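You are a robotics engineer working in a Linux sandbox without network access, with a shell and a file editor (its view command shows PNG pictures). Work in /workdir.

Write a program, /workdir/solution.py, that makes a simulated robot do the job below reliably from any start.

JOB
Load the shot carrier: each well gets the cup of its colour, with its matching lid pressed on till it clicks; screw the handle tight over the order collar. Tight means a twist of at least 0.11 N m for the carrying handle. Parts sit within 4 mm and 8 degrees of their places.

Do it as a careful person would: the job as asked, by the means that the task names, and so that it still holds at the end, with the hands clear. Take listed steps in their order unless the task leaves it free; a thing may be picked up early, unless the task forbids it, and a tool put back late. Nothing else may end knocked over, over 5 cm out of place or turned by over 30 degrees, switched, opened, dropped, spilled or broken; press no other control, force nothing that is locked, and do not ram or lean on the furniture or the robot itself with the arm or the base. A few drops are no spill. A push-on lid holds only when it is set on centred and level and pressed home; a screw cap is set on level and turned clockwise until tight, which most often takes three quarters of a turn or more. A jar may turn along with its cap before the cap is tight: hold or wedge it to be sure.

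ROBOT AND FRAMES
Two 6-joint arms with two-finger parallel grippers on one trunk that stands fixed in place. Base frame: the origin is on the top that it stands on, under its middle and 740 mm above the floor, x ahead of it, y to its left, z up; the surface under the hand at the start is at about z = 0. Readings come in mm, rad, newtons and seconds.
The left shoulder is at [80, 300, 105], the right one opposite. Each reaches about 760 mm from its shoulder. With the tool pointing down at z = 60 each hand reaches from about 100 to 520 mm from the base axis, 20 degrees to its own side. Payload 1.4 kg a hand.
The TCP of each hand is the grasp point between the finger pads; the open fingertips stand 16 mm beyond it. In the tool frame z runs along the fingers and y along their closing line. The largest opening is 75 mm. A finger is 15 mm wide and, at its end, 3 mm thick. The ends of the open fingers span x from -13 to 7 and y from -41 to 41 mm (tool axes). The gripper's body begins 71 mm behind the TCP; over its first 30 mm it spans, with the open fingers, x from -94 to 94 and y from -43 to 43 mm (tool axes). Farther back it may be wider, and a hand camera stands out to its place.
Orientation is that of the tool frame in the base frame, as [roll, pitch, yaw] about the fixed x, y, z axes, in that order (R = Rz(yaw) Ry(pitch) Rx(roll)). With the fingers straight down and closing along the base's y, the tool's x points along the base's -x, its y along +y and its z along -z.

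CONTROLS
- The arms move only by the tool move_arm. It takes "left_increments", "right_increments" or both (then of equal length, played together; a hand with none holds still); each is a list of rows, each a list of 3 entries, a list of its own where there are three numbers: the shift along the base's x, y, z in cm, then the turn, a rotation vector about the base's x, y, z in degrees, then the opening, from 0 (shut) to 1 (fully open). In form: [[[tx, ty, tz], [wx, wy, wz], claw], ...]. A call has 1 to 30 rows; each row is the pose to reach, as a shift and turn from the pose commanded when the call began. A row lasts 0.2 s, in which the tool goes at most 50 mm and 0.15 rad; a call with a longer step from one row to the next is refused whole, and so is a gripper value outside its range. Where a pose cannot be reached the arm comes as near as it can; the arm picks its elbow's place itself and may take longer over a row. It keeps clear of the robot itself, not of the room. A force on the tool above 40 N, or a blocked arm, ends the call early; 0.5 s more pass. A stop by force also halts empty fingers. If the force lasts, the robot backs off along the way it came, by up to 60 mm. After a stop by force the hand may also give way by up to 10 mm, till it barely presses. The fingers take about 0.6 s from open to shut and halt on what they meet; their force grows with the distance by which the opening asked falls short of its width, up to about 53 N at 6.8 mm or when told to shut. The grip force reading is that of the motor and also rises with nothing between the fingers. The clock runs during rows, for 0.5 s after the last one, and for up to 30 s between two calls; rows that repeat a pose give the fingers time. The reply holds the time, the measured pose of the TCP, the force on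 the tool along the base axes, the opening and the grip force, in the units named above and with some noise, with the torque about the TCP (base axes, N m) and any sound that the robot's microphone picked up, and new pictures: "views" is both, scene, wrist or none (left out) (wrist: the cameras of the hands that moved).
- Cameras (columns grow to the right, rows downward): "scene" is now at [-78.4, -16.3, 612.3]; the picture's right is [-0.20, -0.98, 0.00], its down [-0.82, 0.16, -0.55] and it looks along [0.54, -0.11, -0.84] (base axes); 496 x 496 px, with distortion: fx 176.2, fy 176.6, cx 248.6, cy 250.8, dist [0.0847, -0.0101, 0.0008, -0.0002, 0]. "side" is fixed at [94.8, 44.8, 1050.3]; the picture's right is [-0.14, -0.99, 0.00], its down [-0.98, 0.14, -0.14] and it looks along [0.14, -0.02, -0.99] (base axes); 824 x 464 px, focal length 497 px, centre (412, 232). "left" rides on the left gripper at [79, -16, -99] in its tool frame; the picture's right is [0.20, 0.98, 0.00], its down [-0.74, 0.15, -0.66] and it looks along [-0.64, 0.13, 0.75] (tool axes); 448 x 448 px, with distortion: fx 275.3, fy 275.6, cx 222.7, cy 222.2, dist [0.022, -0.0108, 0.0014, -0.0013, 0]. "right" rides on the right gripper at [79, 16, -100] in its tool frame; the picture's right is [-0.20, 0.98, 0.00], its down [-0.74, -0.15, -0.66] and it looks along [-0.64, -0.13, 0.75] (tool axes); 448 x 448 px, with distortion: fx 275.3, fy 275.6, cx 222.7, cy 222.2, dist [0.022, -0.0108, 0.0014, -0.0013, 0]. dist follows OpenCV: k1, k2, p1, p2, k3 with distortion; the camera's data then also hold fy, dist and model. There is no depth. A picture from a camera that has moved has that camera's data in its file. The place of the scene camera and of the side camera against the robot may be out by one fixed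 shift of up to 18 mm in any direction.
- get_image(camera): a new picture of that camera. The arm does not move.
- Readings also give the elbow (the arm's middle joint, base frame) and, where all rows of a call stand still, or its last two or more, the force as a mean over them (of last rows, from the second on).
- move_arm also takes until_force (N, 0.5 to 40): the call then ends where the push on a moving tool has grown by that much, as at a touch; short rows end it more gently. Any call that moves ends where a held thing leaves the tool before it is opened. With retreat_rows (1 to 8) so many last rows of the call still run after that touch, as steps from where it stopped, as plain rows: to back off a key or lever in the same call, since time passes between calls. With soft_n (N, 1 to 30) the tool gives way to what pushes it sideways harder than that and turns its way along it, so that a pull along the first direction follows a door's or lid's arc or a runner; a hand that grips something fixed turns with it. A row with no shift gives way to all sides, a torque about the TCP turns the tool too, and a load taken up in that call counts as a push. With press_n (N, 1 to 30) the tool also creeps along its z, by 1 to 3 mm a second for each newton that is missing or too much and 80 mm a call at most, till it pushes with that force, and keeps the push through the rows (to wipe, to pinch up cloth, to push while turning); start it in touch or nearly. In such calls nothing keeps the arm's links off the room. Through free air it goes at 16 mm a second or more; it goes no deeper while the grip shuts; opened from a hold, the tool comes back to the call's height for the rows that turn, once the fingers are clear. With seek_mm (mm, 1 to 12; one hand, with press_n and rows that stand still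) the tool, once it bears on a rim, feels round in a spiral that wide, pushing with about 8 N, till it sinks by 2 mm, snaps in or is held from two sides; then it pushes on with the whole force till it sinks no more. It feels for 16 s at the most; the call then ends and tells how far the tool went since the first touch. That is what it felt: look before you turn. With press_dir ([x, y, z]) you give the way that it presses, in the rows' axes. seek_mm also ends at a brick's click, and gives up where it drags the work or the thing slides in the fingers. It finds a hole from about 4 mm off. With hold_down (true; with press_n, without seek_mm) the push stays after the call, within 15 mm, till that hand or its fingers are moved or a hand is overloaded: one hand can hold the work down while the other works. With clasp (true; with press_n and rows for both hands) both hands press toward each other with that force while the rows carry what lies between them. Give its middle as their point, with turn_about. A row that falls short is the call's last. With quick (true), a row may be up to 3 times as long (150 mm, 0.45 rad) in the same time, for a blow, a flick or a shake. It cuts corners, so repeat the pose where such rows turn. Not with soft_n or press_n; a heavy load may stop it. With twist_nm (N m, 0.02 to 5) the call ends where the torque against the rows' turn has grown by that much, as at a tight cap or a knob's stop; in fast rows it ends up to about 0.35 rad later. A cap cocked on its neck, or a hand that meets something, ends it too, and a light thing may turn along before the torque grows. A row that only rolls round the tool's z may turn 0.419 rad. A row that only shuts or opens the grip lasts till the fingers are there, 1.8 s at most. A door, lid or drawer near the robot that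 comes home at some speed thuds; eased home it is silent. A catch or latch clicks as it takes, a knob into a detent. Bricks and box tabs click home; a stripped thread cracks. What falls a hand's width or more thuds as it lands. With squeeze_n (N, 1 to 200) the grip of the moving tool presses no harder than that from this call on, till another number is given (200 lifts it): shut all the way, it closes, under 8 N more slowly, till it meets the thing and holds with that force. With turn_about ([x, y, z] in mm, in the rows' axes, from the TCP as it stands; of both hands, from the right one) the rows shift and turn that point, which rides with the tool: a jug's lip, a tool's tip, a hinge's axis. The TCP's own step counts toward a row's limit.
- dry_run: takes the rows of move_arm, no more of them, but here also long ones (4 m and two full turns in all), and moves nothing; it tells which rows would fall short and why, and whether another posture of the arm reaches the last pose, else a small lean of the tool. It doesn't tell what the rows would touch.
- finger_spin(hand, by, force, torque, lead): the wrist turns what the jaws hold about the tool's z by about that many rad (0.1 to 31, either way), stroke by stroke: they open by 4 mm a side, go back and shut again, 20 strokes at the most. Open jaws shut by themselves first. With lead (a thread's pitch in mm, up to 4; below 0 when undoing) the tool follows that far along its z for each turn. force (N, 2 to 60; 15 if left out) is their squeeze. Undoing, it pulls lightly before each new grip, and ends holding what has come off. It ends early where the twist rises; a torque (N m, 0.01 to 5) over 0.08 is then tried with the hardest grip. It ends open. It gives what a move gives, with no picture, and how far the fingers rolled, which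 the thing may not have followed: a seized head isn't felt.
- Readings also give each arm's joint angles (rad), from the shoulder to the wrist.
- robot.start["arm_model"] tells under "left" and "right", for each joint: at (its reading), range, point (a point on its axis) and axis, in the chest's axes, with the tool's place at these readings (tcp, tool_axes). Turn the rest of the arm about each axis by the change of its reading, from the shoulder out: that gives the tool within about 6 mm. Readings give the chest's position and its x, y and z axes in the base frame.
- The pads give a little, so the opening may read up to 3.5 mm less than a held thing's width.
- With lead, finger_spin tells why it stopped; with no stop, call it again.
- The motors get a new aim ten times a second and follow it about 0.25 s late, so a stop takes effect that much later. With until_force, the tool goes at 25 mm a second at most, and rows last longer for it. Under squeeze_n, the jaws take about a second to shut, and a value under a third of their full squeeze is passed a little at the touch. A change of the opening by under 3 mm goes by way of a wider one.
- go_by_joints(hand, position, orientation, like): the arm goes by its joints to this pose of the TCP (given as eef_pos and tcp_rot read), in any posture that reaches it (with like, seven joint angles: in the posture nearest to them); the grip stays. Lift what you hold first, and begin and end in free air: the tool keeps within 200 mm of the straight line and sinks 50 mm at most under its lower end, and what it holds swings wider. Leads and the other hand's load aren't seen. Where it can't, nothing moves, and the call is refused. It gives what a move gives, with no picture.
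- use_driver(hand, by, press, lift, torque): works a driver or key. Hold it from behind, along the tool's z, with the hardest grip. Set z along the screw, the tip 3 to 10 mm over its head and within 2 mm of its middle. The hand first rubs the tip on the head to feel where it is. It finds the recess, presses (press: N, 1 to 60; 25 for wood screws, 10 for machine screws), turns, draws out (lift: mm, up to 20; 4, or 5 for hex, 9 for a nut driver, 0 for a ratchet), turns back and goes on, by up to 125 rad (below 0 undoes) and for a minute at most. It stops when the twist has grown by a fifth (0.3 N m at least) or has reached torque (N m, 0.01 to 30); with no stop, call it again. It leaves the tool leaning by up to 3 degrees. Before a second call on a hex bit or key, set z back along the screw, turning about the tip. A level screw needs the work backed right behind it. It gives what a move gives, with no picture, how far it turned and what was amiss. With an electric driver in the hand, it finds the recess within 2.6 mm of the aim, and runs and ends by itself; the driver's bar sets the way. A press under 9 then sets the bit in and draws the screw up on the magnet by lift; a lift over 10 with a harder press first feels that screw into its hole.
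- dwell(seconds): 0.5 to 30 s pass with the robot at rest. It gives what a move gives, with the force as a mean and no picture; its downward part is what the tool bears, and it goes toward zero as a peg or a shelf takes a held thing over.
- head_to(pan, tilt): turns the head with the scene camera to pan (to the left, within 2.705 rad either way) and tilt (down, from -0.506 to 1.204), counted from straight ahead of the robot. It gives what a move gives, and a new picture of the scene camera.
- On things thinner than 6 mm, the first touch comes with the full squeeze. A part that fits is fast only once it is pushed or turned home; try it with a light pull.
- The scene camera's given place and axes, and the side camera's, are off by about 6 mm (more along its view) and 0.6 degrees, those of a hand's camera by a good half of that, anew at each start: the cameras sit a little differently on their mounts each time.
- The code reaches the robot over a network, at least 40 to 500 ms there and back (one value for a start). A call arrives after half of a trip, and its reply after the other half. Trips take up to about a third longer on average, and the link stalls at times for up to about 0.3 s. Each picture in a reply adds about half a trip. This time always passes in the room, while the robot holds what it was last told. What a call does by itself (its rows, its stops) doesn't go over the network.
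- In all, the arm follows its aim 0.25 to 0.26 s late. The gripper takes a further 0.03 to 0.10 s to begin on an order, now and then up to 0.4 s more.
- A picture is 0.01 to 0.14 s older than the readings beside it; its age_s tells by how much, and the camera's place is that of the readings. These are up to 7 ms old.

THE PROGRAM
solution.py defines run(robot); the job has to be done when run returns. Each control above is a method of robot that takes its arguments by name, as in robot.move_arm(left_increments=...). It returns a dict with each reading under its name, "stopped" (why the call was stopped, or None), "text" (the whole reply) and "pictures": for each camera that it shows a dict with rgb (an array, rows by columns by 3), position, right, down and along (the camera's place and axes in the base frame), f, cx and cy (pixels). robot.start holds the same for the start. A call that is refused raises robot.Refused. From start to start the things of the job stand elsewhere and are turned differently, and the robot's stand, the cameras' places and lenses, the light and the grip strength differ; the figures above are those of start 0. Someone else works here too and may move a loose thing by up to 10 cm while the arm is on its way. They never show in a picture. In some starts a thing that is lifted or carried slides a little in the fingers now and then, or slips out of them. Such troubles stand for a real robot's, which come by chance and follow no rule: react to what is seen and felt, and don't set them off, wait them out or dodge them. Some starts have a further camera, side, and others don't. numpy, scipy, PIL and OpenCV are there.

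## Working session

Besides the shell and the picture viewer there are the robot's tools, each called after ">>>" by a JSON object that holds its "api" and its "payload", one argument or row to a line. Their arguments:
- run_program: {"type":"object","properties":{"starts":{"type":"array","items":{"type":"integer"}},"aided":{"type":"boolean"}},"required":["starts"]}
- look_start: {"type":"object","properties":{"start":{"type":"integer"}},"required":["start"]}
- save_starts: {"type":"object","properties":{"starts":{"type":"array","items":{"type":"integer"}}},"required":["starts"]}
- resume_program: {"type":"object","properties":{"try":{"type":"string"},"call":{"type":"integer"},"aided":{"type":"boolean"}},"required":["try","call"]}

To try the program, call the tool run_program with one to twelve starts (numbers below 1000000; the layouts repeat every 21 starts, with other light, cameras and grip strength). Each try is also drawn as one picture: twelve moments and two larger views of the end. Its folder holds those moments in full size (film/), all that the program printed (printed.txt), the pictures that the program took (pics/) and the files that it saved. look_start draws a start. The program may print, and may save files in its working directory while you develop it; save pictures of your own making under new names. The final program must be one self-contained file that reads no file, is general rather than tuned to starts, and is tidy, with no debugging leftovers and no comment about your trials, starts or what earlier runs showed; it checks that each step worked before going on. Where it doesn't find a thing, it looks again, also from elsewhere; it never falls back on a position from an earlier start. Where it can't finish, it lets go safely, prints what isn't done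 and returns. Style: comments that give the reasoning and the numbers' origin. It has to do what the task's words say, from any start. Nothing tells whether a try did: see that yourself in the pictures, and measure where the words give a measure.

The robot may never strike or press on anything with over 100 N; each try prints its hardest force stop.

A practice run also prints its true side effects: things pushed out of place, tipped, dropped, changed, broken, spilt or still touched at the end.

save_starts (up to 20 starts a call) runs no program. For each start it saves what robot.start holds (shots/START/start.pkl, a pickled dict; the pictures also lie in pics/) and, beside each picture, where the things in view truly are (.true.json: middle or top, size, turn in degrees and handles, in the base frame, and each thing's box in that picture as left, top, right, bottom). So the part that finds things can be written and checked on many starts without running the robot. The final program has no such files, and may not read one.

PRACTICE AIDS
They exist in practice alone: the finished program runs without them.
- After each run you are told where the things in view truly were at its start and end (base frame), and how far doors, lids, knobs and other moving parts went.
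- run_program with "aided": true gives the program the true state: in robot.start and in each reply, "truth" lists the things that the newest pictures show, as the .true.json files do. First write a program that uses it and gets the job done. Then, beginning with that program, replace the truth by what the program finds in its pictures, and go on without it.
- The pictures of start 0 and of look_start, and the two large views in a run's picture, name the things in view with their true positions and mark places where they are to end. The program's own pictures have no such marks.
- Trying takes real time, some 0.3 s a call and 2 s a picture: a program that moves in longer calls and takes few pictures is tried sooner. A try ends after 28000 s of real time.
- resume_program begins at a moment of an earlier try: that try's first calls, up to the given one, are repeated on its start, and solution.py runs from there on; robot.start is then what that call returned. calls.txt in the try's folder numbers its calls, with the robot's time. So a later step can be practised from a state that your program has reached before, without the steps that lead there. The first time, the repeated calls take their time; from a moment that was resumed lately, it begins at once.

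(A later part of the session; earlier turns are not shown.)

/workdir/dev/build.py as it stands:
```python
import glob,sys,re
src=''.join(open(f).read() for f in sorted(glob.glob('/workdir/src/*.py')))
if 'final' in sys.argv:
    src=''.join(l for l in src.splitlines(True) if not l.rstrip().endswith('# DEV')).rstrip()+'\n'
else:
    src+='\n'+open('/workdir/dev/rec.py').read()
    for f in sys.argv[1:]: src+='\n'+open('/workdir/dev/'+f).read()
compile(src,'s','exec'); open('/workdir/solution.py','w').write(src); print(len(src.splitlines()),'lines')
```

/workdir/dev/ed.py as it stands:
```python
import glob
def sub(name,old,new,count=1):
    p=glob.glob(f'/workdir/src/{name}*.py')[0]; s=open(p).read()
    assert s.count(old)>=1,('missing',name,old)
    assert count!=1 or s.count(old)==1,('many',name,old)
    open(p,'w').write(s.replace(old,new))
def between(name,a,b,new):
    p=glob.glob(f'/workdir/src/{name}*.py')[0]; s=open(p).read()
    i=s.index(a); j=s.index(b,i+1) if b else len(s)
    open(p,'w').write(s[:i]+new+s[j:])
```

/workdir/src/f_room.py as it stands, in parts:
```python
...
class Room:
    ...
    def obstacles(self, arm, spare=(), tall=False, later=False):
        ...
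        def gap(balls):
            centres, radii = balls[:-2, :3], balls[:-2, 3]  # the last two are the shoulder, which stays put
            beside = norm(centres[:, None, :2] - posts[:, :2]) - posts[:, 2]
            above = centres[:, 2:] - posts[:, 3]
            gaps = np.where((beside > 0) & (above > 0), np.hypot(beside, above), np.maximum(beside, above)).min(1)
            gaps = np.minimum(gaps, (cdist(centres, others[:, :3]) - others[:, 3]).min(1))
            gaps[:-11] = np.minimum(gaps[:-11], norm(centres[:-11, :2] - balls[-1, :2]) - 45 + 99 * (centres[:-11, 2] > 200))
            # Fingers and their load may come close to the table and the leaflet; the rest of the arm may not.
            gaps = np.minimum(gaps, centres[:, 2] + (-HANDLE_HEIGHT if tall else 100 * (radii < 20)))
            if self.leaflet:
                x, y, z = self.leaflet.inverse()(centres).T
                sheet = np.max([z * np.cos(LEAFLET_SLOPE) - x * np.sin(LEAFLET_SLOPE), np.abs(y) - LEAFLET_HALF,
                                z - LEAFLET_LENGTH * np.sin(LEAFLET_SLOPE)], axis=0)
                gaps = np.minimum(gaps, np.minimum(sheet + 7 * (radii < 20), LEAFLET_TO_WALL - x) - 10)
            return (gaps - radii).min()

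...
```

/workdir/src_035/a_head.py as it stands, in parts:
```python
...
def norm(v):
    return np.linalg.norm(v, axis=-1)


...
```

```bash
cd /workdir; cat src/h_survey.py; sed -n 1,110p src/d_vision.py
```

```text
# ---------------------------------------------------------------------------- looking round

class Survey(Room):
    """Fills the room with what the cameras show, and keeps it up to date."""

    def __init__(self, robot):
        super().__init__({hand: Arm(robot, hand) for hand in SIDE})
        self.robot = robot
        self.table = learn_table(robot.start["pictures"]["scene"])

    def bearing(self, arm, place):
        x, y, _ = place - arm.base
        return np.arctan2(y, x)

    def go_to_first(self, arm, poses, margin=25):
        """Travel to the first of these poses that is ahead of the mast, within reach and well above everything."""
        gap = self.obstacles(arm, tall=True)
        for pose in poses:
            joints = arm.joints_for(pose)
            if pose.p[0] > 40 and joint_margin(joints) > 0.04 and gap(arm_balls(arm, joints, WIDE)) > margin:
                try:
                    arm.follow(self.route(arm, pose, effort=3))
                except Failed:
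                    continue
                return pose
        return None

    def rise(self, arm):
        """Straight up until the fingers are above everything, leaning the hand as far as that takes; then open."""
        height = max([HANDLE_HEIGHT] + [t.place[2] + t.height for t in self.things.values()]) + 50
        for lean in range(0, 50, 5) if arm.pose.p[2] < height - 5 else ():
            pose = Pose([*arm.pose.p[:2], height], arm.pose.R @ rot_y(-lean * DEG))
            if min(joint_margin(arm.joints_for(arm.aim().toward(pose, share))) - 0.1 * share for share in (0.2, 0.5, 1)) > 0:
                arm.glide(pose)
                break
        if arm.width < WIDE - 2:
            arm.set_opening(WIDE)

    def park(self, arm):
        """Fold the arm up, as far to its own side as the wall lets it."""
        foot = arm_base(arm.hand) * [1, 1, 0]
        poses = [Pose(foot + radius * heading(bearing) + 170 * UP, tool_axes(bearing, 15 * DEG))
                 for bearing in SIDE[arm.hand] * DEG * np.array([30, 15, 0, -15, -30, -45]) for radius in (200, 160)]
        if min(norm(pose.p - arm.pose.p) for pose in poses) > 12:
            self.go_to_first(arm, poses)
        arm.parked = arm.joints

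    def hide_robot(self, view, arms):
        for arm in arms:
            hide_arm(view, arm)
        for x, y, radius, top in self.fixtures()[1:]:  # the mast leans away from the table and hides none of it
            hide_solids(view, [Solid("plain", radius + 4, 0, top)], Pose([x, y, 0]))
        return view

    def scene_view(self):
        picture = self.robot.get_image(camera="scene")["pictures"]["scene"]
        return self.hide_robot(View(picture, self.table), self.arms.values())

    def hand_view(self, arm):
        return self.hide_robot(arm.look(), [self.other(arm)])

    def view_poses(self, arm, place, turn, tilt, height=150):
        """Poses from which the camera has a place in the clear half of its picture, the nearest to the wish first."""
        for less, more, higher in sorted(itertools.product((0, 0.3, 0.6, 1), range(0, 41, 8), {150 - height, 0, 40, 90}),
                                         key=lambda c: 40 * c[0] + c[1] + abs(c[2]) / 3):
            lean = (tilt + more) * DEG
            if lean < 52 * DEG:
                axes = tool_axes(self.bearing(arm, place) + (1 - less) * turn * DEG, lean)
                eye = axes @ arm.mount.p + height * UP + higher * UP
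                ray = axes @ rot_y(-21 * DEG) @ UP
                yield Pose(place * [1, 1, 0] - (eye - ray * (eye[2] - DECK) / ray[2]) * [1, 1, 0] + (height + higher) * UP, axes)

    def look_at(self, arm, place, turn=0, tilt=0, height=150):
        """A view of a place, or None if the arm cannot get one."""
        return self.go_to_first(arm, self.view_poses(arm, place, turn, tilt, height)) and self.hand_view(arm)

    def calibrate(self, arm):
        """Fit the arm's errors to the carrier, seen in postures that differ in every joint; returns views of all the table."""
        views, seen = [], []
        solids = carrier_solids(self.wells)
        for turn, tilt in ((0, 12), (45, 0), (50, 28), (0, 34), (-50, 28), (-45, 0), (0, -8)):
            view = self.look_at(arm, self.carrier.p, turn, tilt)
            if view is None:
                continue
            views.append(view)
            rough = find_carrier(view, self.wells, self.carrier.p)[0]
            fit = fit_outline(view, solids, rough, 30, 5 * DEG, (9, 6, 4, 3, 2, 2))
            log("calibration view", arm.hand, turn, tilt, fit.share, fit.count, (fit.pose.p - self.carrier.p).round(1))  # DEV
            if fit.share > 0.6 and fit.count > 150 and (not seen or norm(fit.pose.p - self.carrier.p) < 25):
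                seen.append((view.joints, self.carrier, view.pose.inverse() * fit.pose))
                arm.calibrate(seen)
        if len(seen) < 3:
            return []
        views += self.sweep(arm)
        for _ in range(2):  # the camera's place and its turn depend on each other
            arm.locate_camera(views)
            arm.calibrate(seen)
        log("calibrated", arm.hand, arm.left_over.round(1), (arm.error / ERROR_SD).round(2))  # DEV
        for view in views:
            view.pose = arm.pose_at(view.joints) * arm.mount
        return views

    def sweep(self, arm):
        """Pictures of the table all round an arm."""
        foot = arm_base(arm.hand) * [1, 1, 0]
        views = []
        for bearing in SIDE[arm.hand] * DEG * np.array([-65, -35, -5, 25]):
            pose = self.go_to_first(arm, [Pose(foot + radius * heading(bearing) + 180 * UP, tool_axes(bearing, tilt * DEG))
                                          for radius, tilt in ((215, 10), (215, 17), (160, 20))])
            if pose:
                views.append(self.hand_view(arm))
        return views

    def is_open_table(self, places, thing):
        """Which of these places a thing could stand at."""
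        x, y, _ = self.leaflet.inverse()(places).T
        free = (x < LEAFLET_TO_WALL) & ((x < 0) | (np.abs(y) > LEAFLET_HALF))
        reach = np.min([norm((places - a.base)[:, :2]) for a in self.arms.values()], axis=0)
        free &= (reach > (90 if thing.kind == "handle" else 70)) & (reach < 880)  # an arm's foot is as black as the knob
        free &= (places[:, 0] > -20) & (norm(places - self.carrier.p) > 70 + thing.radius)
        for *middle, radius, _ in self.fixtures():
            free &= norm(places[:, :2] - middle) > radius + 10
        for t in self.things.values():
            if t is not thing:
                free &= norm((places - t.place)[:, :2]) > 0.7 * (t.radius + thing.radius)
        return free

    def hide_known(self, views, but=None):
        """Mask the carrier and the known things, so that they are not taken for the one that is sought."""
        for view in views:
            hide_solids(view, self.loaded_solids(but), self.carrier)
            for thing in self.loose_things():
                if thing is not but:
                    hide_solids(view, thing.solids, Pose(thing.place))
        return views

    def identify(self, views, wanted):
        """Enter the wanted things that the views show, the surest first; return the scores of all."""
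        def search(thing):
            return find_part(views, thing, lambda places: self.is_open_table(places, thing))

        self.hide_known(views)
        found, scores = {t: search(t) for t in wanted}, {}
        while found:
            thing = max(found, key=lambda t: found[t][1])
            thing.place, scores[thing] = found.pop(thing)
            log("found", thing.name, thing.place.round(), round(scores[thing], 2), true_miss(self, thing.name, thing.place))  # DEV
            if scores[thing] > SEEN:
                self.things[thing.name] = thing
                self.hide_known(views)
                found.update({t: search(t) for t in found if t.colour == thing.colour})
        return scores

    def close_views(self, place, height):
        """Views of a place and 10 cm round it from three sides, by the nearer arm as far as it can.

        A view in which the robot stands before or behind a thing of this height does not count.
        """
        def is_new(eye):
            return all(unit(eye - place) @ unit(view.pose.p - place) < np.cos(15 * DEG) for view in views)

        def count():
            return sum(sample(view.hidden, view.project(place + disc(20, height))[None]).mean() < 0.3 for view in views)

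        views = []
        for arm in sorted(self.arms.values(), key=lambda a: norm(a.base - place)):
            if count() < 2:
                self.park(self.other(arm))
                for turn in (45, 0, -45, 90, -90):
                    poses = (pose for pose in self.view_poses(arm, place, turn, 0, 180) if is_new(pose(arm.mount.p)))
                    if count() < 3 and self.go_to_first(arm, poses):
                        views.append(self.hand_view(arm))
        return views

    def wide_views(self):
        views = []
        for arm in self.arms.values():
            self.park(self.other(arm))
            views += self.sweep(arm)
            self.park(arm)
        return views + [self.scene_view()]

    def seek(self, thing):
        """Look for a thing round its last place, then all over the table; only a close look counts."""
        def allowed(places):
            return self.is_open_table(places, thing) & np.all([norm(places - p) > 30 for p in refuted], axis=0)

        wide, refuted = [], []
        for _ in range(4):
            close = self.hide_known(self.close_views(thing.place, thing.height), thing)
            place, score = find_part(close, thing, lambda p: self.is_open_table(p, thing) & (norm(p - thing.place) < 140))
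            log("seek", thing.name, len(wide), len(close), place.round(), score, true_miss(self, thing.name, place))  # DEV
            keep("seek", views=close, job=self, name=thing.name)  # DEV
            if score > SEEN and any_shows(close, thing, place):
                thing.place, self.things[thing.name] = place, thing
                return
            refuted.append(thing.place)
            wide = (wide or self.hide_known(self.wide_views(), thing)) + close
            place, score = find_part(wide, thing, allowed)
            log("seek wide", place.round(), score, true_miss(self, thing.name, place))  # DEV
            if score < SEEN / 2:
                break
            thing.place = place
        thing.place = refuted[0]
        raise Failed(f"the {thing.name} is nowhere to be seen")

    def strays(self, view, target):
        """The loose things that a view shows near the target, away from where they were."""
        def is_stray(thing):
            def allowed(places):
                moved = norm(places - thing.place)
                return (moved > 25) & (moved < 120) & (norm(places - target.place) < 130) & self.is_open_table(places, thing)
            place, score = find_part([view], thing, allowed)
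            return score > 0.7 and any_shows([view], thing, place)

        self.hide_known([view])
        return [t for t in self.loose_things() if t is not target and is_stray(t)]

    def spot_leaflet(self):
        """Find the leaflet, which marks the wall.  It scores about 2.4, or 1.5 behind an arm; other things score under 1."""
        pan, tilt = self.robot.start["head pan, tilt"]
        views = []
        for turn in (0.5, -0.5, 0):
            views.append(self.scene_view())
            self.leaflet, score = find_leaflet(views)
            log("leaflet", self.leaflet.p, score)  # DEV
            if score > 1.7:
                return
            self.robot.head_to(pan=pan + turn, tilt=tilt)
        if score < 1:
            raise Failed("the leaflet is nowhere to be seen")

    def spot_carrier(self):
        """The carrier's pose and wells as the head sees them, or else the hands."""
        carrier, wells, score = find_carrier(self.scene_view(), self.wells)
        log("carrier", carrier.p, score)  # DEV
        if score < SEEN:
            carrier, wells, score = max((find_carrier(view, self.wells) for view in self.wide_views()), key=lambda f: f[2])
            log("carrier search", carrier.p, score)  # DEV
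        if score < SEEN:
            raise Failed("the carrier is nowhere to be seen")
        return carrier, wells

    def look_round(self):
        for arm in self.arms.values():
            self.rise(arm)
        self.spot_leaflet()
        for arm in self.arms.values():
            self.park(arm)
        self.carrier, self.wells = self.spot_carrier()
        views = []
        for arm in self.arms.values():
            for _ in range(3):
                own = self.calibrate(arm)
                self.park(arm)
                carrier, _ = self.spot_carrier()
                if own and norm(carrier.p - self.carrier.p) < 12:
                    break
                log("carrier moved", carrier.p, self.carrier.p, len(own))  # DEV
                self.carrier = carrier  # the landmark was moved meanwhile
            else:
                raise Failed(f"the {arm.hand} camera does not see the carrier well")
            views += own
        self.leaflet, _ = find_leaflet(views, self.leaflet)
        views.append(self.scene_view())
        wanted = [Thing(kind, colour, np.zeros(3)) for kind in ("cup", "lid") for colour in COLOURS]
        wanted += [Thing(kind, None, np.zeros(3)) for kind in ("collar", "handle", "stand")]
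        keep("survey", views=views, job=self)  # DEV
        for thing, score in self.identify(views, wanted).items():
            if score < SURE and self.belongs(thing):
                self.seek(thing)


# ---------------------------------------------------------------------------- pictures

TABLE_RGB = np.float32([180, 145, 115])  # every picture is balanced so that the table has this colour


def ramp(value, low, high):
    return np.clip((value - low) / (high - low), 0, 1)


def likeness(rgb, stuff):
    """How much balanced colours look like a stuff, from 0 to 1."""
    r, g, b = (rgb[..., k] + 8 for k in range(3))
    warm, mellow = np.log(r / g), np.log(g / b)  # both about 0.22 on the table, 0.3 in its shadows
    if stuff == "red":
        return ramp(warm - 0.5 * np.abs(mellow), 0.25, 0.6)
    if stuff == "green":
        return ramp(-warm, 0.0, 0.4) * ramp(mellow, -0.05, 0.15)
    if stuff == "yellow":
        return ramp(mellow - warm, 0.12, 0.55) * ramp(warm, -0.2, -0.05)
    if stuff == "blue":
        return ramp(-mellow, 0.12, 0.45)
    if stuff == "white":
        return ramp(warm + mellow, 0.36, 0.18) * ramp(b, 100, 150)
    if stuff == "table":
        return ramp(np.hypot(warm - 0.24, mellow - 0.26), 0.22, 0.12) * ramp(g, 45, 70)
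    if stuff == "paper":
        return ramp(b, 110, 170) * ramp(warm, 0.19, 0.12)
    # Black plastic turns grey under a lamp, but never as warm as the table's shadows.
    return ramp(np.maximum(r, g) + 130 * np.clip(np.abs(warm + mellow), 0, 0.4), 170, 110)


def sample(image, pixels):
    pixels = np.asarray(pixels, np.float32)
    return cv2.remap(image, pixels[..., 0], pixels[..., 1], cv2.INTER_LINEAR, borderMode=cv2.BORDER_REPLICATE)


def frame_mask(image):
    return np.pad(np.zeros(np.subtract(image.shape[:2], 6), np.float32), 3, constant_values=1)


def tint(rgb):
    """How far red outweighs green, and green blue.  The wall's and the paper's are 0.2 or more from the table's."""
    return np.log((rgb[..., :2] + 1) / (rgb[..., 1:] + 1))


def unclipped(rgb, table):
    """Where the table is too bright for the camera, fill the clipped channels up to its tint."""
    rgb = np.array(rgb, np.float32)
    for k in (1, 0):
        filled = np.minimum(rgb[..., k + 1] / table[k + 1], 1.2) * table[k]
        rgb[..., k] = np.maximum(rgb[..., k], filled * (rgb[..., :k + 1] > 250).all(-1))
    return rgb


def table_colour(rgb, guess):
    """The table's colour in a picture, from the pixels that are about like the guess."""
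    pixels = rgb[::3, ::3].reshape(-1, 3)
    pixels = pixels[(norm(tint(pixels) - tint(guess)) < 0.13) & (pixels[:, 1] > 0.45 * guess[1])]
    return np.float32(np.percentile(pixels, 65, axis=0) if len(pixels) > 500 else guess)


def learn_table(picture):
    """The table's colour in a camera of unknown cast: at the start it is the warmest of the large pale areas."""
    dazzled = (np.asarray(picture["rgb"])[..., 0] > 250).mean() > 0.2
    rgb = unclipped(picture["rgb"], TABLE_RGB * (3 if dazzled else 1))
    pixels = cv2.blur(rgb, (4, 4))[::4, ::4].reshape(-1, 3)
    pale = pixels[(pixels[:, 1] > 45) & (np.abs(tint(pixels) - tint(TABLE_RGB)) < 0.25).all(1)]
    colour = pale[np.argsort(-tint(pale).sum(1))[:len(pale) // 4]].mean(0)
    for _ in range(4):
        colour = table_colour(rgb, colour)
    return colour


class View:
    """A colour-balanced picture, its camera, and a mask of what the robot hides in it."""

    def __init__(self, picture, table):
        rgb = unclipped(picture["rgb"], table)
        self.rgb = rgb * TABLE_RGB / table_colour(rgb, table)
        axes = np.column_stack([picture["right"], picture["down"], picture["along"]])
        self.pose = Pose(picture["position"], Rotation.from_matrix(axes).as_matrix())
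        self.focal = np.array([picture["f"], picture.get("fy", picture["f"])])
        self.middle = np.array([picture["cx"], picture["cy"]]) - 0.5
        self.lens = np.array(picture.get("dist", np.zeros(5)), float)
        self.hidden = frame_mask(rgb)
        self.maps = {}

    def unmasked(self):
        view = copy.copy(self)
        view.hidden = frame_mask(self.rgb)
        return view

    def like(self, stuff):
        if stuff not in self.maps:
            self.maps[stuff] = likeness(self.rgb, stuff).astype(np.float32)
        return self.maps[stuff]

    def distort(self, x, y):
        k1, k2, p1, p2, k3 = self.lens
        r = x * x + y * y
        gain = 1 + r * (k1 + r * (k2 + r * k3))
        return x * gain + 2 * p1 * x * y + p2 * (r + 2 * x * x), y * gain + p1 * (r + 2 * y * y) + 2 * p2 * x * y

    def project(self, points):
        local = (np.asarray(points, float) - self.pose.p) @ self.pose.R
        # Clipped outside the picture, where the lens polynomial would fold back into it.
        flat = np.clip(local[..., :2] / np.maximum(local[..., 2:], 1e-3), -1.7, 1.7)
        return np.stack(self.distort(flat[..., 0], flat[..., 1]), -1) * self.focal + self.middle

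    def rays(self, pixels):
```

```bash
cd /workdir/dev; cat > e7.py <<'EOF'
from ed import *
sub('f', """            gaps[:-11] = np.minimum(gaps[:-11], norm(centres[:-11, :2] - balls[-1, :2]) - 45 + 99 * (centres[:-11, 2] > 200))
""", """            hand = centres[:-11]  # it also keeps off its own arm's shoulder, which ends at z = 200
            gaps[:-11] = np.minimum(gaps[:-11], norm(hand[:, :2] - balls[-1, :2]) - 55 + 99 * (hand[:, 2] > 200))
""")
EOF
python3 e7.py && python3 build.py && time python3 t41.py 2>&1 | tail -25; head -30 t80.py
```

```text
1972 lines
0 r20/6 r30/7 r10/5 r10/5 r15/5 r15/5 r25/5 r25/5 8s
1 r25/5 r20/5 RELAY green cup[450. 150.] l15/5 SLIDE[720. -33.] PINCH RELAY yellow cup[ 300. -120.] r10/5 RELAY handle[150. -30.] r20/6 r20/5 r15/5 r25/5 63s
2 r20/5 r10/5 l15/5 l30/5 r15/10 r15/6 r20/5 RELAY handle[ 240. -120.] r20/5 22s
3 r25/5 l10/6 l15/5 l10/5 l15/5 r15/5 r15/5 r15/5 9s
4 r20/5 r25/5 r10/5 r25/6 r20/5 r20/5 RELAY green lid[ 510. -360.] r15/5 r30/5 20s
5 r20/5 l20/8 r20/6 r20/6 r15/5 r15/5 l20/5 r25/5 8s
6 r25/5 l10/6 l10/5 l10/5 r15/5 r15/5 r15/5 l20/5 8s
7 l20/5 l15/5 l10/5 l10/5 r25/6 r15/6 l15/5 RELAY handle[150. -90.] l15/5 27s
8 l15/5 l15/5 l10/5 l15/5 l15/5 l15/5 l15/5 l30/7 8s
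9 RELAY collar[300. 210.] l15/5 l10/5 r10/5 l10/5 r10/6 r25/6 r25/5 l20/5 22s
10 r15/5 r15/5 l20/5 l10/6 r15/5 l15/5 r15/5 r30/5 8s
11 r20/5 r10/5 r15/5 r25/5 r15/5 r15/5 PINCH r25/6 r25/5 7s
12 r25/5 r15/5 r20/6 l15/5 r10/7 r15/5 r15/5 r15/5 8s
13 r25/5 l15/5 l15/5 r20/5 r15/5 r25/5 l15/5 l30/5 8s
14 r25/5 l20/6 r15/5 r30/5 r15/5 r25/5 r25/5 r35/5 23s
15 r20/5 l25/5 r10/5 l15/5 r15/5 l15/5 r20/5 r30/5 9s
16 r15/5 l20/5 r20/5 r25/6 r15/5 r15/5 r15/10 r25/5 8s
17 r25/5 l20/5 l10/5 l20/5 r15/5 r15/6 r15/5 r15/5 8s
18 l25/5 l5/11 l10/6 l10/5 l15/5 l15/5 RELAY yellow lid[420.   0.] l15/5 RELAY handle[330. -30.] l15/5 34s
19 r25/5 l20/9 l30/5 l15/5 r15/5 r15/5 l15/5 r25/5 8s
20 l25/5 l10/6 l20/5 r20/5 r15/6 r15/5 r15/5 l25/5 7s
from t41 import *
import multiprocessing as mp, copy
W={}
def case(n,k):
    if n not in W: W[n]=world(n,Job); W[n].robot.start=None
    job=copy.deepcopy(W[n]); rng=np.random.default_rng(1000*n+k)
    seats=list(job.seats().items()); i=k%8
    for name,seat in seats[:i]: th=job.things[name]; th.seat=seat; th.place=job.carrier(seat)
    name,seat=seats[i]; th=job.things[name]; seat=seat+4*UP*(name=='handle'); home=th.place
    for _ in range(200):
        p=home+rng.uniform(40,100)*heading(rng.uniform(0,TURN)); x,y,_=job.leaflet.inverse()(p)
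        gaps={t.name:norm((t.place-p)[:2])-t.radius for t in job.loose_things() if t is not th}
        gaps['carrier']=norm(p-job.carrier.p)-79; gaps['wall']=LEAFLET_TO_WALL-20-x
        gaps['leaflet']=np.hypot(max(-x,0),max(abs(y)-LEAFLET_HALF,0)); gaps['fixture']=min(norm(p[:2]-f[:2])-f[2] for f in job.fixtures())
        near=min(gaps,key=gaps.get)
        if gaps[near]>th.radius+8 and p[0]>30: break
    th.place=p
    return job,th,seat,f'{n} {k} {name} {p[:2].round()} d{job.distance(th):.0f} {near} {gaps[near]-th.radius:.0f}'
def one(nk):
    job,th,seat,text=case(*nk); ev.clear(); t=time.time()
    try:
        p=job.plan_for(th,job.carrier(seat)); a=p.arm; ev.append(f'{a.hand[0]}{p.tilt/DEG:.0f}/{p.take.cost:.0f}')
        job.pick(th,p); goal=Pose(job.carrier(seat),rot_z(p.put.yaw))*a.grip.inverse(); job.travel(a,goal.raised(OVER_LOAD-seat[2]-3))
    except Failed as e: ev.append('FAIL '+str(e))
    return text+' | '+' '.join(ev)+' %.0fs'%(time.time()-t)
if __name__=='__main__':
    cases=[(n,k) for k in range(int(sys.argv[1])) for n in range(21)] if sys.argv[1].isdigit() else [tuple(map(int,l.split()[:2])) for l in open(sys.argv[1]) if 'FAIL' in l]
    with mp.Pool(2) as P:
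        for r in P.imap_unordered(one,cases): print(r,flush=True)
real	5m22.129s
user	5m20.502s
sys	0m0.945s
```

```bash
cd /workdir/dev; python3 build.py final; cp -r ../src ../src_047; cd ..; grep -n "DEV\|log(\"\|keep(\|true_\|open(" solution.py; awk 'length>130' solution.py | wc -l; python3 -m pyflakes solution.py 2>&1 | head; md5sum solution.py
```

```text
1866 lines
0
python3.13: No module named pyflakes
c9d9c2571a7711d4328a3fd425ed4736  solution.py
```

>>> {"api": "run_program", "payload": {
  "starts": [3000,3001,3002,3003,3004,3005,3006,3007,3008,3009,3010,3011]
}}

```text
start 3000: the program ran to its end; ended at 1178 s after 472 calls; force stops 0; side effects: none; picture: runs/047_start3000/film.png
truly, at the start (base frame, mm): shot carrier middle [395.0, 199.0, 25.0], turned 87.0 degrees; green shot cup middle [135.0, 96.0, 26.0], turned 178.0 degrees; yellow shot cup middle [219.0, 293.0, 26.0], turned 83.0 degrees; red shot cup middle [162.0, 375.0, 26.0], turned -114.0 degrees; order collar middle [343.0, 72.0, 10.0], turned 139.0 degrees; green shot lid middle [216.0, 201.0, 6.0], turned -32.0 degrees; yellow shot lid middle [597.0, -171.0, 6.0], turned -43.0 degrees; red shot lid middle [161.0, -115.0, 6.0], turned -156.0 degrees; carrying handle middle [395.0, -231.0, 52.0], turned 22.0 degrees; blue shot cup middle [420.0, 430.0, 26.0], turned -90.0 degrees; blue shot lid middle [400.0, -130.0, 6.0], turned -90.0 degrees; leaflet middle [631.0, 125.0, 133.0], turned -84.0 degrees
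truly, at the end (base frame, mm): shot carrier middle [395.0, 198.0, 25.0], turned 87.0 degrees; green shot cup middle [421.0, 241.0, 42.0], turned -128.0 degrees; yellow shot cup middle [344.0, 200.0, 42.0], turned 24.0 degrees; red shot cup middle [417.0, 154.0, 42.0], turned 132.0 degrees; order collar middle [395.0, 198.0, 26.0], turned 152.0 degrees; green shot lid middle [421.0, 241.0, 66.0], turned -48.0 degrees; yellow shot lid middle [344.0, 200.0, 66.0], turned -37.0 degrees; red shot lid middle [417.0, 154.0, 66.0], turned -100.0 degrees; carrying handle middle [395.0, 198.0, 88.0], turned 134.0 degrees; blue shot cup middle [420.0, 430.0, 26.0], turned -90.0 degrees; blue shot lid middle [400.0, -130.0, 6.0], turned -90.0 degrees
The carrier is loaded and its handle is tight.

start 3001: the program ran to its end; ended at 1293 s after 554 calls; force stops 0; side effects: none; picture: runs/047_start3001/film.png
truly, at the start (base frame, mm): shot carrier middle [417.0, -34.0, 25.0], turned -121.0 degrees; green shot cup middle [203.0, 267.0, 26.0], turned -63.0 degrees; yellow shot cup middle [305.0, 368.0, 26.0], turned 69.0 degrees; red shot cup middle [495.0, 173.0, 26.0], turned 69.0 degrees; order collar middle [517.0, -206.0, 10.0], turned -76.0 degrees; green shot lid middle [188.0, 125.0, 6.0], turned 39.0 degrees; yellow shot lid middle [275.0, -227.0, 6.0], turned 151.0 degrees; red shot lid middle [246.0, -17.0, 6.0], turned -86.0 degrees; carrying handle middle [484.0, -328.0, 52.0], turned -114.0 degrees; blue shot cup middle [420.0, 330.0, 26.0], turned -90.0 degrees; blue shot lid middle [400.0, -230.0, 6.0], turned -90.0 degrees; leaflet middle [655.0, 80.0, 133.0], turned -89.0 degrees
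truly, at the end (base frame, mm): shot carrier middle [417.0, -34.0, 25.0], turned -121.0 degrees; green shot cup middle [374.0, -57.0, 42.0], turned -144.0 degrees; yellow shot cup middle [459.0, -61.0, 42.0], turned -14.0 degrees; red shot cup middle [418.0, 16.0, 42.0], turned 47.0 degrees; order collar middle [417.0, -34.0, 26.0], turned -80.0 degrees; green shot lid middle [374.0, -57.0, 66.0], turned 3.0 degrees; yellow shot lid middle [459.0, -61.0, 66.0], turned 164.0 degrees; red shot lid middle [418.0, 16.0, 66.0], turned -66.0 degrees; carrying handle middle [417.0, -34.0, 88.0], turned -45.0 degrees; blue shot cup middle [420.0, 330.0, 26.0], turned -90.0 degrees; blue shot lid middle [400.0, -230.0, 6.0], turned -90.0 degrees
The carrier is loaded and its handle is tight.

start 3002: the program ran to its end; ended at 955 s after 442 calls; force stops 0; side effects: none; picture: runs/047_start3002/film.png
truly, at the start (base frame, mm): shot carrier middle [340.0, -49.0, 25.0], turned 162.0 degrees; green shot cup middle [206.0, 273.0, 26.0], turned -6.0 degrees; yellow shot cup middle [377.0, 224.0, 26.0], turned -19.0 degrees; red shot cup middle [506.0, -78.0, 26.0], turned 17.0 degrees; order collar middle [182.0, 29.0, 10.0], turned 170.0 degrees; green shot lid middle [495.0, -194.0, 6.0], turned -157.0 degrees; yellow shot lid middle [319.0, -212.0, 6.0], turned -6.0 degrees; red shot lid middle [206.0, -251.0, 6.0], turned 119.0 degrees; carrying handle middle [488.0, 216.0, 52.0], turned -138.0 degrees; blue shot cup middle [420.0, 330.0, 26.0], turned -90.0 degrees; blue shot lid middle [400.0, -230.0, 6.0], turned -90.0 degrees; leaflet middle [659.0, 60.0, 133.0], turned -90.0 degrees
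truly, at the end (base frame, mm): shot carrier middle [338.0, -48.0, 25.0], turned 158.0 degrees; green shot cup middle [306.0, -10.0, 42.0], turned -91.0 degrees; yellow shot cup middle [318.0, -95.0, 42.0], turned -67.0 degrees; red shot cup middle [387.0, -42.0, 42.0], turned 5.0 degrees; order collar middle [338.0, -49.0, 26.0], turned 162.0 degrees; green shot lid middle [306.0, -10.0, 66.0], turned -176.0 degrees; yellow shot lid middle [318.0, -95.0, 66.0], turned 9.0 degrees; red shot lid middle [387.0, -42.0, 66.0], turned 176.0 degrees; carrying handle middle [338.0, -48.0, 88.0], turned -156.0 degrees; blue shot cup middle [420.0, 330.0, 26.0], turned -90.0 degrees; blue shot lid middle [400.0, -230.0, 6.0], turned -90.0 degrees
The carrier is loaded and its handle is tight.

start 3003: the program ran to its end; ended at 1009 s after 431 calls; force stops 0; side effects: none; picture: runs/047_start3003/film.png
truly, at the start (base frame, mm): shot carrier middle [400.0, -102.0, 25.0], turned -70.0 degrees; green shot cup middle [301.0, 46.0, 26.0], turned 18.0 degrees; yellow shot cup middle [203.0, 221.0, 26.0], turned -10.0 degrees; red shot cup middle [218.0, -145.0, 26.0], turned 55.0 degrees; order collar middle [402.0, -263.0, 10.0], turned -35.0 degrees; green shot lid middle [426.0, -465.0, 6.0], turned -27.0 degrees; yellow shot lid middle [207.0, 45.0, 6.0], turned -46.0 degrees; red shot lid middle [588.0, -286.0, 6.0], turned 3.0 degrees; carrying handle middle [248.0, -291.0, 52.0], turned 93.0 degrees; blue shot cup middle [420.0, 230.0, 26.0], turned -90.0 degrees; blue shot lid middle [400.0, -330.0, 6.0], turned -90.0 degrees; leaflet middle [644.0, 41.0, 133.0], turned -91.0 degrees
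truly, at the end (base frame, mm): shot carrier middle [401.0, -98.0, 25.0], turned -74.0 degrees; green shot cup middle [388.0, -147.0, 42.0], turned -15.0 degrees; yellow shot cup middle [448.0, -85.0, 42.0], turned -104.0 degrees; red shot cup middle [365.0, -64.0, 42.0], turned 47.0 degrees; order collar middle [401.0, -99.0, 26.0], turned -36.0 degrees; green shot lid middle [388.0, -147.0, 66.0], turned 16.0 degrees; yellow shot lid middle [448.0, -85.0, 66.0], turned -87.0 degrees; red shot lid middle [365.0, -64.0, 66.0], turned 34.0 degrees; carrying handle middle [401.0, -98.0, 88.0], turned 171.0 degrees; blue shot lid middle [400.0, -330.0, 6.0], turned -90.0 degrees; blue shot cup middle [420.0, 230.0, 26.0], turned -90.0 degrees
The carrier is loaded and its handle is tight.

start 3004: the program ran to its end; ended at 1456 s after 523 calls; force stops 0; side effects: none; picture: runs/047_start3004/film.png
truly, at the start (base frame, mm): shot carrier middle [415.0, -53.0, 25.0], turned -169.0 degrees; green shot cup middle [600.0, 57.0, 26.0], turned -107.0 degrees; yellow shot cup middle [767.0, 37.0, 26.0], turned -104.0 degrees; red shot cup middle [511.0, -194.0, 26.0], turned -122.0 degrees; order collar middle [309.0, -210.0, 10.0], turned 114.0 degrees; green shot lid middle [255.0, 5.0, 6.0], turned -146.0 degrees; yellow shot lid middle [276.0, 154.0, 6.0], turned -166.0 degrees; red shot lid middle [76.0, -123.0, 6.0], turned -44.0 degrees; carrying handle middle [87.0, -160.0, 52.0], turned 127.0 degrees; leaflet middle [444.0, -357.0, 133.0], turned -180.0 degrees; blue shot lid middle [170.0, -100.0, 6.0], turned 180.0 degrees; blue shot cup middle [730.0, -120.0, 26.0], turned 180.0 degrees
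truly, at the end (base frame, mm): shot carrier middle [413.0, -50.0, 25.0], turned -173.0 degrees; green shot cup middle [367.0, -32.0, 42.0], turned -130.0 degrees; yellow shot cup middle [418.0, -101.0, 42.0], turned -94.0 degrees; red shot cup middle [452.0, -20.0, 42.0], turned -101.0 degrees; order collar middle [413.0, -51.0, 26.0], turned 165.0 degrees; green shot lid middle [367.0, -32.0, 66.0], turned -166.0 degrees; yellow shot lid middle [418.0, -101.0, 66.0], turned 154.0 degrees; red shot lid middle [452.0, -20.0, 66.0], turned -71.0 degrees; carrying handle middle [413.0, -50.0, 88.0], turned 153.0 degrees; blue shot lid middle [170.0, -100.0, 6.0], turned 180.0 degrees; leaflet middle [444.0, -357.0, 133.0], turned -180.0 degrees
The carrier is loaded and its handle is tight.

start 3005: the program ran to its end; ended at 964 s after 437 calls; force stops 0; side effects: none; picture: runs/047_start3005/film.png
truly, at the start (base frame, mm): shot carrier middle [402.0, -62.0, 25.0], turned -76.0 degrees; green shot cup middle [183.0, -126.0, 26.0], turned 92.0 degrees; yellow shot cup middle [398.0, 135.0, 26.0], turned 12.0 degrees; red shot cup middle [336.0, 215.0, 26.0], turned -108.0 degrees; order collar middle [413.0, -248.0, 10.0], turned -150.0 degrees; green shot lid middle [274.0, 133.0, 6.0], turned -95.0 degrees; yellow shot lid middle [226.0, -233.0, 6.0], turned -86.0 degrees; red shot lid middle [254.0, -338.0, 6.0], turned 111.0 degrees; carrying handle middle [143.0, -219.0, 52.0], turned -147.0 degrees; blue shot cup middle [420.0, 230.0, 26.0], turned -90.0 degrees; blue shot lid middle [400.0, -330.0, 6.0], turned -90.0 degrees; leaflet middle [630.0, 2.0, 133.0], turned -89.0 degrees
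truly, at the end (base frame, mm): shot carrier middle [401.0, -62.0, 25.0], turned -78.0 degrees; green shot cup middle [384.0, -109.0, 42.0], turned 85.0 degrees; yellow shot cup middle [449.0, -51.0, 42.0], turned -6.0 degrees; red shot cup middle [368.0, -24.0, 42.0], turned -140.0 degrees; order collar middle [402.0, -61.0, 26.0], turned -105.0 degrees; green shot lid middle [384.0, -109.0, 66.0], turned -131.0 degrees; yellow shot lid middle [449.0, -51.0, 66.0], turned -18.0 degrees; red shot lid middle [368.0, -24.0, 66.0], turned 121.0 degrees; carrying handle middle [401.0, -62.0, 88.0], turned -128.0 degrees; blue shot lid middle [400.0, -330.0, 6.0], turned -90.0 degrees; blue shot cup middle [420.0, 230.0, 26.0], turned -90.0 degrees
The carrier is loaded and its handle is tight.

start 3006: the program ran to its end; ended at 920 s after 406 calls; force stops 0; side effects: none; picture: runs/047_start3006/film.png
truly, at the start (base frame, mm): shot carrier middle [286.0, -36.0, 25.0], turned -88.0 degrees; green shot cup middle [149.0, -158.0, 26.0], turned 46.0 degrees; yellow shot cup middle [348.0, 106.0, 26.0], turned -14.0 degrees; red shot cup middle [184.0, 196.0, 26.0], turned -65.0 degrees; order collar middle [480.0, -283.0, 10.0], turned 122.0 degrees; green shot lid middle [423.0, -110.0, 6.0], turned 126.0 degrees; yellow shot lid middle [203.0, 106.0, 6.0], turned -135.0 degrees; red shot lid middle [300.0, -191.0, 6.0], turned -25.0 degrees; carrying handle middle [129.0, 9.0, 52.0], turned 97.0 degrees; blue shot cup middle [370.0, 280.0, 26.0], turned -90.0 degrees; blue shot lid middle [350.0, -280.0, 6.0], turned -90.0 degrees; leaflet middle [598.0, 15.0, 133.0], turned -93.0 degrees
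truly, at the end (base frame, mm): shot carrier middle [284.0, -35.0, 25.0], turned -90.0 degrees; green shot cup middle [258.0, -79.0, 42.0], turned 92.0 degrees; yellow shot cup middle [334.0, -35.0, 42.0], turned -33.0 degrees; red shot cup middle [259.0, 7.0, 42.0], turned -121.0 degrees; order collar middle [285.0, -35.0, 26.0], turned 157.0 degrees; green shot lid middle [258.0, -79.0, 66.0], turned 94.0 degrees; yellow shot lid middle [334.0, -35.0, 66.0], turned -133.0 degrees; red shot lid middle [259.0, 7.0, 66.0], turned 5.0 degrees; carrying handle middle [284.0, -35.0, 88.0], turned 103.0 degrees; blue shot lid middle [350.0, -280.0, 6.0], turned -90.0 degrees; blue shot cup middle [370.0, 280.0, 26.0], turned -90.0 degrees
The carrier is loaded and its handle is tight.

start 3007: the program ran to its end; ended at 1022 s after 428 calls; force stops 0; side effects: none; picture: runs/047_start3007/film.png
truly, at the start (base frame, mm): shot carrier middle [439.0, -59.0, 25.0], turned -6.0 degrees; green shot cup middle [417.0, 92.0, 26.0], turned 56.0 degrees; yellow shot cup middle [245.0, 185.0, 26.0], turned -129.0 degrees; red shot cup middle [254.0, 46.0, 26.0], turned 100.0 degrees; order collar middle [480.0, -342.0, 10.0], turned 73.0 degrees; green shot lid middle [599.0, -378.0, 6.0], turned -5.0 degrees; yellow shot lid middle [342.0, -219.0, 6.0], turned 64.0 degrees; red shot lid middle [256.0, -97.0, 6.0], turned -156.0 degrees; carrying handle middle [314.0, -20.0, 52.0], turned 172.0 degrees; blue shot lid middle [400.0, -380.0, 6.0], turned -90.0 degrees; blue shot cup middle [420.0, 180.0, 26.0], turned -90.0 degrees; leaflet middle [658.0, -87.0, 133.0], turned -88.0 degrees
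truly, at the end (base frame, mm): shot carrier middle [439.0, -59.0, 25.0], turned -6.0 degrees; green shot cup middle [478.0, -90.0, 42.0], turned 56.0 degrees; yellow shot cup middle [444.0, -11.0, 42.0], turned -150.0 degrees; red shot cup middle [393.0, -80.0, 42.0], turned 44.0 degrees; order collar middle [439.0, -59.0, 26.0], turned -180.0 degrees; green shot lid middle [478.0, -90.0, 66.0], turned 1.0 degrees; yellow shot lid middle [444.0, -11.0, 66.0], turned 85.0 degrees; red shot lid middle [393.0, -80.0, 66.0], turned -167.0 degrees; carrying handle middle [439.0, -59.0, 88.0], turned -174.0 degrees; blue shot lid middle [400.0, -380.0, 6.0], turned -90.0 degrees; blue shot cup middle [420.0, 180.0, 26.0], turned -90.0 degrees
The carrier is loaded and its handle is tight.

start 3008: the program ran to its end; ended at 1056 s after 407 calls; force stops 0; side effects: none; picture: runs/047_start3008/film.png
truly, at the start (base frame, mm): shot carrier middle [409.0, -107.0, 25.0], turned -175.0 degrees; green shot cup middle [203.0, 260.0, 26.0], turned -137.0 degrees; yellow shot cup middle [372.0, 101.0, 26.0], turned -25.0 degrees; red shot cup middle [279.0, 159.0, 26.0], turned -108.0 degrees; order collar middle [313.0, -285.0, 10.0], turned 11.0 degrees; green shot lid middle [492.0, 99.0, 6.0], turned -19.0 degrees; yellow shot lid middle [268.0, -162.0, 6.0], turned 174.0 degrees; red shot lid middle [475.0, -363.0, 6.0], turned 89.0 degrees; carrying handle middle [299.0, -428.0, 52.0], turned -15.0 degrees; blue shot cup middle [420.0, 230.0, 26.0], turned -90.0 degrees; blue shot lid middle [400.0, -330.0, 6.0], turned -90.0 degrees; leaflet middle [660.0, -72.0, 133.0], turned -92.0 degrees
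truly, at the end (base frame, mm): shot carrier middle [410.0, -107.0, 25.0], turned -176.0 degrees; green shot cup middle [363.0, -85.0, 42.0], turned 146.0 degrees; yellow shot cup middle [412.0, -156.0, 42.0], turned -53.0 degrees; red shot cup middle [450.0, -79.0, 42.0], turned -143.0 degrees; order collar middle [410.0, -106.0, 26.0], turned 6.0 degrees; green shot lid middle [363.0, -85.0, 66.0], turned -46.0 degrees; yellow shot lid middle [412.0, -156.0, 66.0], turned 162.0 degrees; red shot lid middle [450.0, -79.0, 66.0], turned 127.0 degrees; carrying handle middle [410.0, -107.0, 88.0], turned 79.0 degrees; blue shot lid middle [400.0, -330.0, 6.0], turned -90.0 degrees; blue shot cup middle [420.0, 230.0, 26.0], turned -90.0 degrees
The carrier is loaded and its handle is tight.

start 3009: the program ran to its end; ended at 943 s after 435 calls; force stops 0; side effects: none; picture: runs/047_start3009/film.png
truly, at the start (base frame, mm): shot carrier middle [273.0, 0.0, 25.0], turned 45.0 degrees; green shot cup middle [72.0, 144.0, 26.0], turned 123.0 degrees; yellow shot cup middle [226.0, 195.0, 26.0], turned -153.0 degrees; red shot cup middle [375.0, 190.0, 26.0], turned 138.0 degrees; order collar middle [484.0, -222.0, 10.0], turned 115.0 degrees; green shot lid middle [490.0, -382.0, 6.0], turned -119.0 degrees; yellow shot lid middle [267.0, -191.0, 6.0], turned -163.0 degrees; red shot lid middle [237.0, -329.0, 6.0], turned 25.0 degrees; carrying handle middle [443.0, 99.0, 52.0], turned -93.0 degrees; blue shot cup middle [370.0, 280.0, 26.0], turned -90.0 degrees; blue shot lid middle [350.0, -280.0, 6.0], turned -90.0 degrees; leaflet middle [608.0, 29.0, 133.0], turned -92.0 degrees
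truly, at the end (base frame, mm): shot carrier middle [274.0, 2.0, 25.0], turned 41.0 degrees; green shot cup middle [322.0, 12.0, 42.0], turned 124.0 degrees; yellow shot cup middle [240.0, 40.0, 42.0], turned 170.0 degrees; red shot cup middle [258.0, -46.0, 42.0], turned 104.0 degrees; order collar middle [274.0, 3.0, 26.0], turned -161.0 degrees; green shot lid middle [322.0, 12.0, 66.0], turned -60.0 degrees; yellow shot lid middle [240.0, 40.0, 66.0], turned -132.0 degrees; red shot lid middle [258.0, -46.0, 66.0], turned 115.0 degrees; carrying handle middle [274.0, 2.0, 88.0], turned -86.0 degrees; blue shot cup middle [370.0, 280.0, 26.0], turned -90.0 degrees; blue shot lid middle [350.0, -280.0, 6.0], turned -90.0 degrees
The carrier is loaded and its handle is tight.

start 3010: the program ran to its end; ended at 1081 s after 442 calls; force stops 0; side effects: none; picture: runs/047_start3010/film.png
truly, at the start (base frame, mm): shot carrier middle [251.0, 144.0, 25.0], turned 17.0 degrees; green shot cup middle [164.0, -151.0, 26.0], turned 113.0 degrees; yellow shot cup middle [270.0, -47.0, 26.0], turned -114.0 degrees; red shot cup middle [451.0, 175.0, 26.0], turned 117.0 degrees; order collar middle [348.0, -33.0, 10.0], turned 61.0 degrees; green shot lid middle [460.0, 47.0, 6.0], turned -162.0 degrees; yellow shot lid middle [236.0, -304.0, 6.0], turned -11.0 degrees; red shot lid middle [367.0, -170.0, 6.0], turned -132.0 degrees; carrying handle middle [273.0, -206.0, 52.0], turned -94.0 degrees; blue shot cup middle [420.0, 280.0, 26.0], turned -90.0 degrees; blue shot lid middle [400.0, -280.0, 6.0], turned -90.0 degrees; leaflet middle [658.0, -16.0, 133.0], turned -91.0 degrees
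truly, at the end (base frame, mm): shot carrier middle [251.0, 144.0, 25.0], turned 17.0 degrees; green shot cup middle [299.0, 133.0, 42.0], turned 175.0 degrees; yellow shot cup middle [237.0, 191.0, 42.0], turned -67.0 degrees; red shot cup middle [218.0, 108.0, 42.0], turned 64.0 degrees; order collar middle [252.0, 144.0, 26.0], turned 96.0 degrees; green shot lid middle [299.0, 133.0, 66.0], turned -165.0 degrees; yellow shot lid middle [237.0, 191.0, 66.0], turned 13.0 degrees; red shot lid middle [218.0, 108.0, 66.0], turned -45.0 degrees; carrying handle middle [251.0, 144.0, 88.0], turned 19.0 degrees; blue shot cup middle [420.0, 280.0, 26.0], turned -90.0 degrees; blue shot lid middle [400.0, -280.0, 6.0], turned -90.0 degrees
The carrier is loaded and its handle is tight.

start 3011: the program ran to its end; ended at 922 s after 428 calls; force stops 0; side effects: none; picture: runs/047_start3011/film.png
truly, at the start (base frame, mm): shot carrier middle [439.0, 121.0, 25.0], turned -49.0 degrees; green shot cup middle [327.0, 36.0, 26.0], turned -6.0 degrees; yellow shot cup middle [320.0, 230.0, 26.0], turned 175.0 degrees; red shot cup middle [423.0, 347.0, 26.0], turned 84.0 degrees; order collar middle [332.0, -88.0, 10.0], turned 16.0 degrees; green shot lid middle [230.0, -84.0, 6.0], turned -111.0 degrees; yellow shot lid middle [202.0, 137.0, 6.0], turned -136.0 degrees; red shot lid middle [110.0, 99.0, 6.0], turned -64.0 degrees; carrying handle middle [51.0, -136.0, 52.0], turned -106.0 degrees; blue shot lid middle [191.0, -163.0, 6.0], turned -135.0 degrees; blue shot cup middle [601.0, 219.0, 26.0], turned -135.0 degrees; leaflet middle [566.0, -117.0, 133.0], turned -138.0 degrees
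truly, at the end (base frame, mm): shot carrier middle [438.0, 121.0, 25.0], turned -49.0 degrees; green shot cup middle [448.0, 73.0, 42.0], turned 8.0 degrees; yellow shot cup middle [476.0, 154.0, 42.0], turned 172.0 degrees; red shot cup middle [392.0, 138.0, 42.0], turned 50.0 degrees; order collar middle [439.0, 121.0, 26.0], turned 106.0 degrees; green shot lid middle [448.0, 73.0, 66.0], turned -76.0 degrees; yellow shot lid middle [476.0, 154.0, 66.0], turned -122.0 degrees; red shot lid middle [392.0, 138.0, 66.0], turned -35.0 degrees; carrying handle middle [438.0, 121.0, 88.0], turned 46.0 degrees; blue shot lid middle [191.0, -163.0, 6.0], turned -135.0 degrees; blue shot cup middle [601.0, 219.0, 26.0], turned -135.0 degrees
The carrier is loaded and its handle is tight.
```

```bash
cd /workdir/runs; ls 047_start3004; head -5 047_start3004/calls.txt | cut -c1-400; tail -25 047_start3004/calls.txt | cut -c1-300; for s in 047_start*; do echo $s $(grep -ci "click\|snap" $s/calls.txt) $(grep -ci "thud" $s/calls.txt) $(grep -ci "stopp\|refus" $s/calls.txt) $(wc -l < $s/printed.txt); done
```

```text
calls.txt
film
film.png
pics
printed.txt
solution.py
1 1.6 s move_arm
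2 3.3 s move_arm
3 3.6 s get_image
4 6.0 s head_to
5 6.5 s get_image
499 1410.1 s move_arm
500 1412.0 s move_arm
501 1413.5 s move_arm
502 1415.2 s move_arm
503 1416.7 s move_arm
504 1418.6 s move_arm
505 1420.1 s move_arm
506 1421.9 s move_arm
507 1423.4 s move_arm
508 1425.3 s move_arm
509 1426.8 s move_arm
510 1428.6 s move_arm
511 1430.1 s move_arm
512 1431.9 s move_arm
513 1433.4 s move_arm
514 1435.2 s move_arm
515 1436.7 s move_arm
516 1438.8 s move_arm
517 1440.5 s move_arm
518 1444.0 s move_arm
519 1445.6 s move_arm
520 1447.3 s move_arm
521 1448.8 s move_arm
522 1450.3 s move_arm
523 1455.8 s move_arm
047_start3000 0 0 0 1
047_start3001 0 0 0 1
047_start3002 0 0 0 1
047_start3003 0 0 0 1
047_start3004 0 0 0 1
047_start3005 0 0 0 1
047_start3006 0 0 0 1
047_start3007 0 0 0 1
047_start3008 0 0 0 1
047_start3009 0 0 0 1
047_start3010 0 0 0 1
047_start3011 0 0 0 1
```

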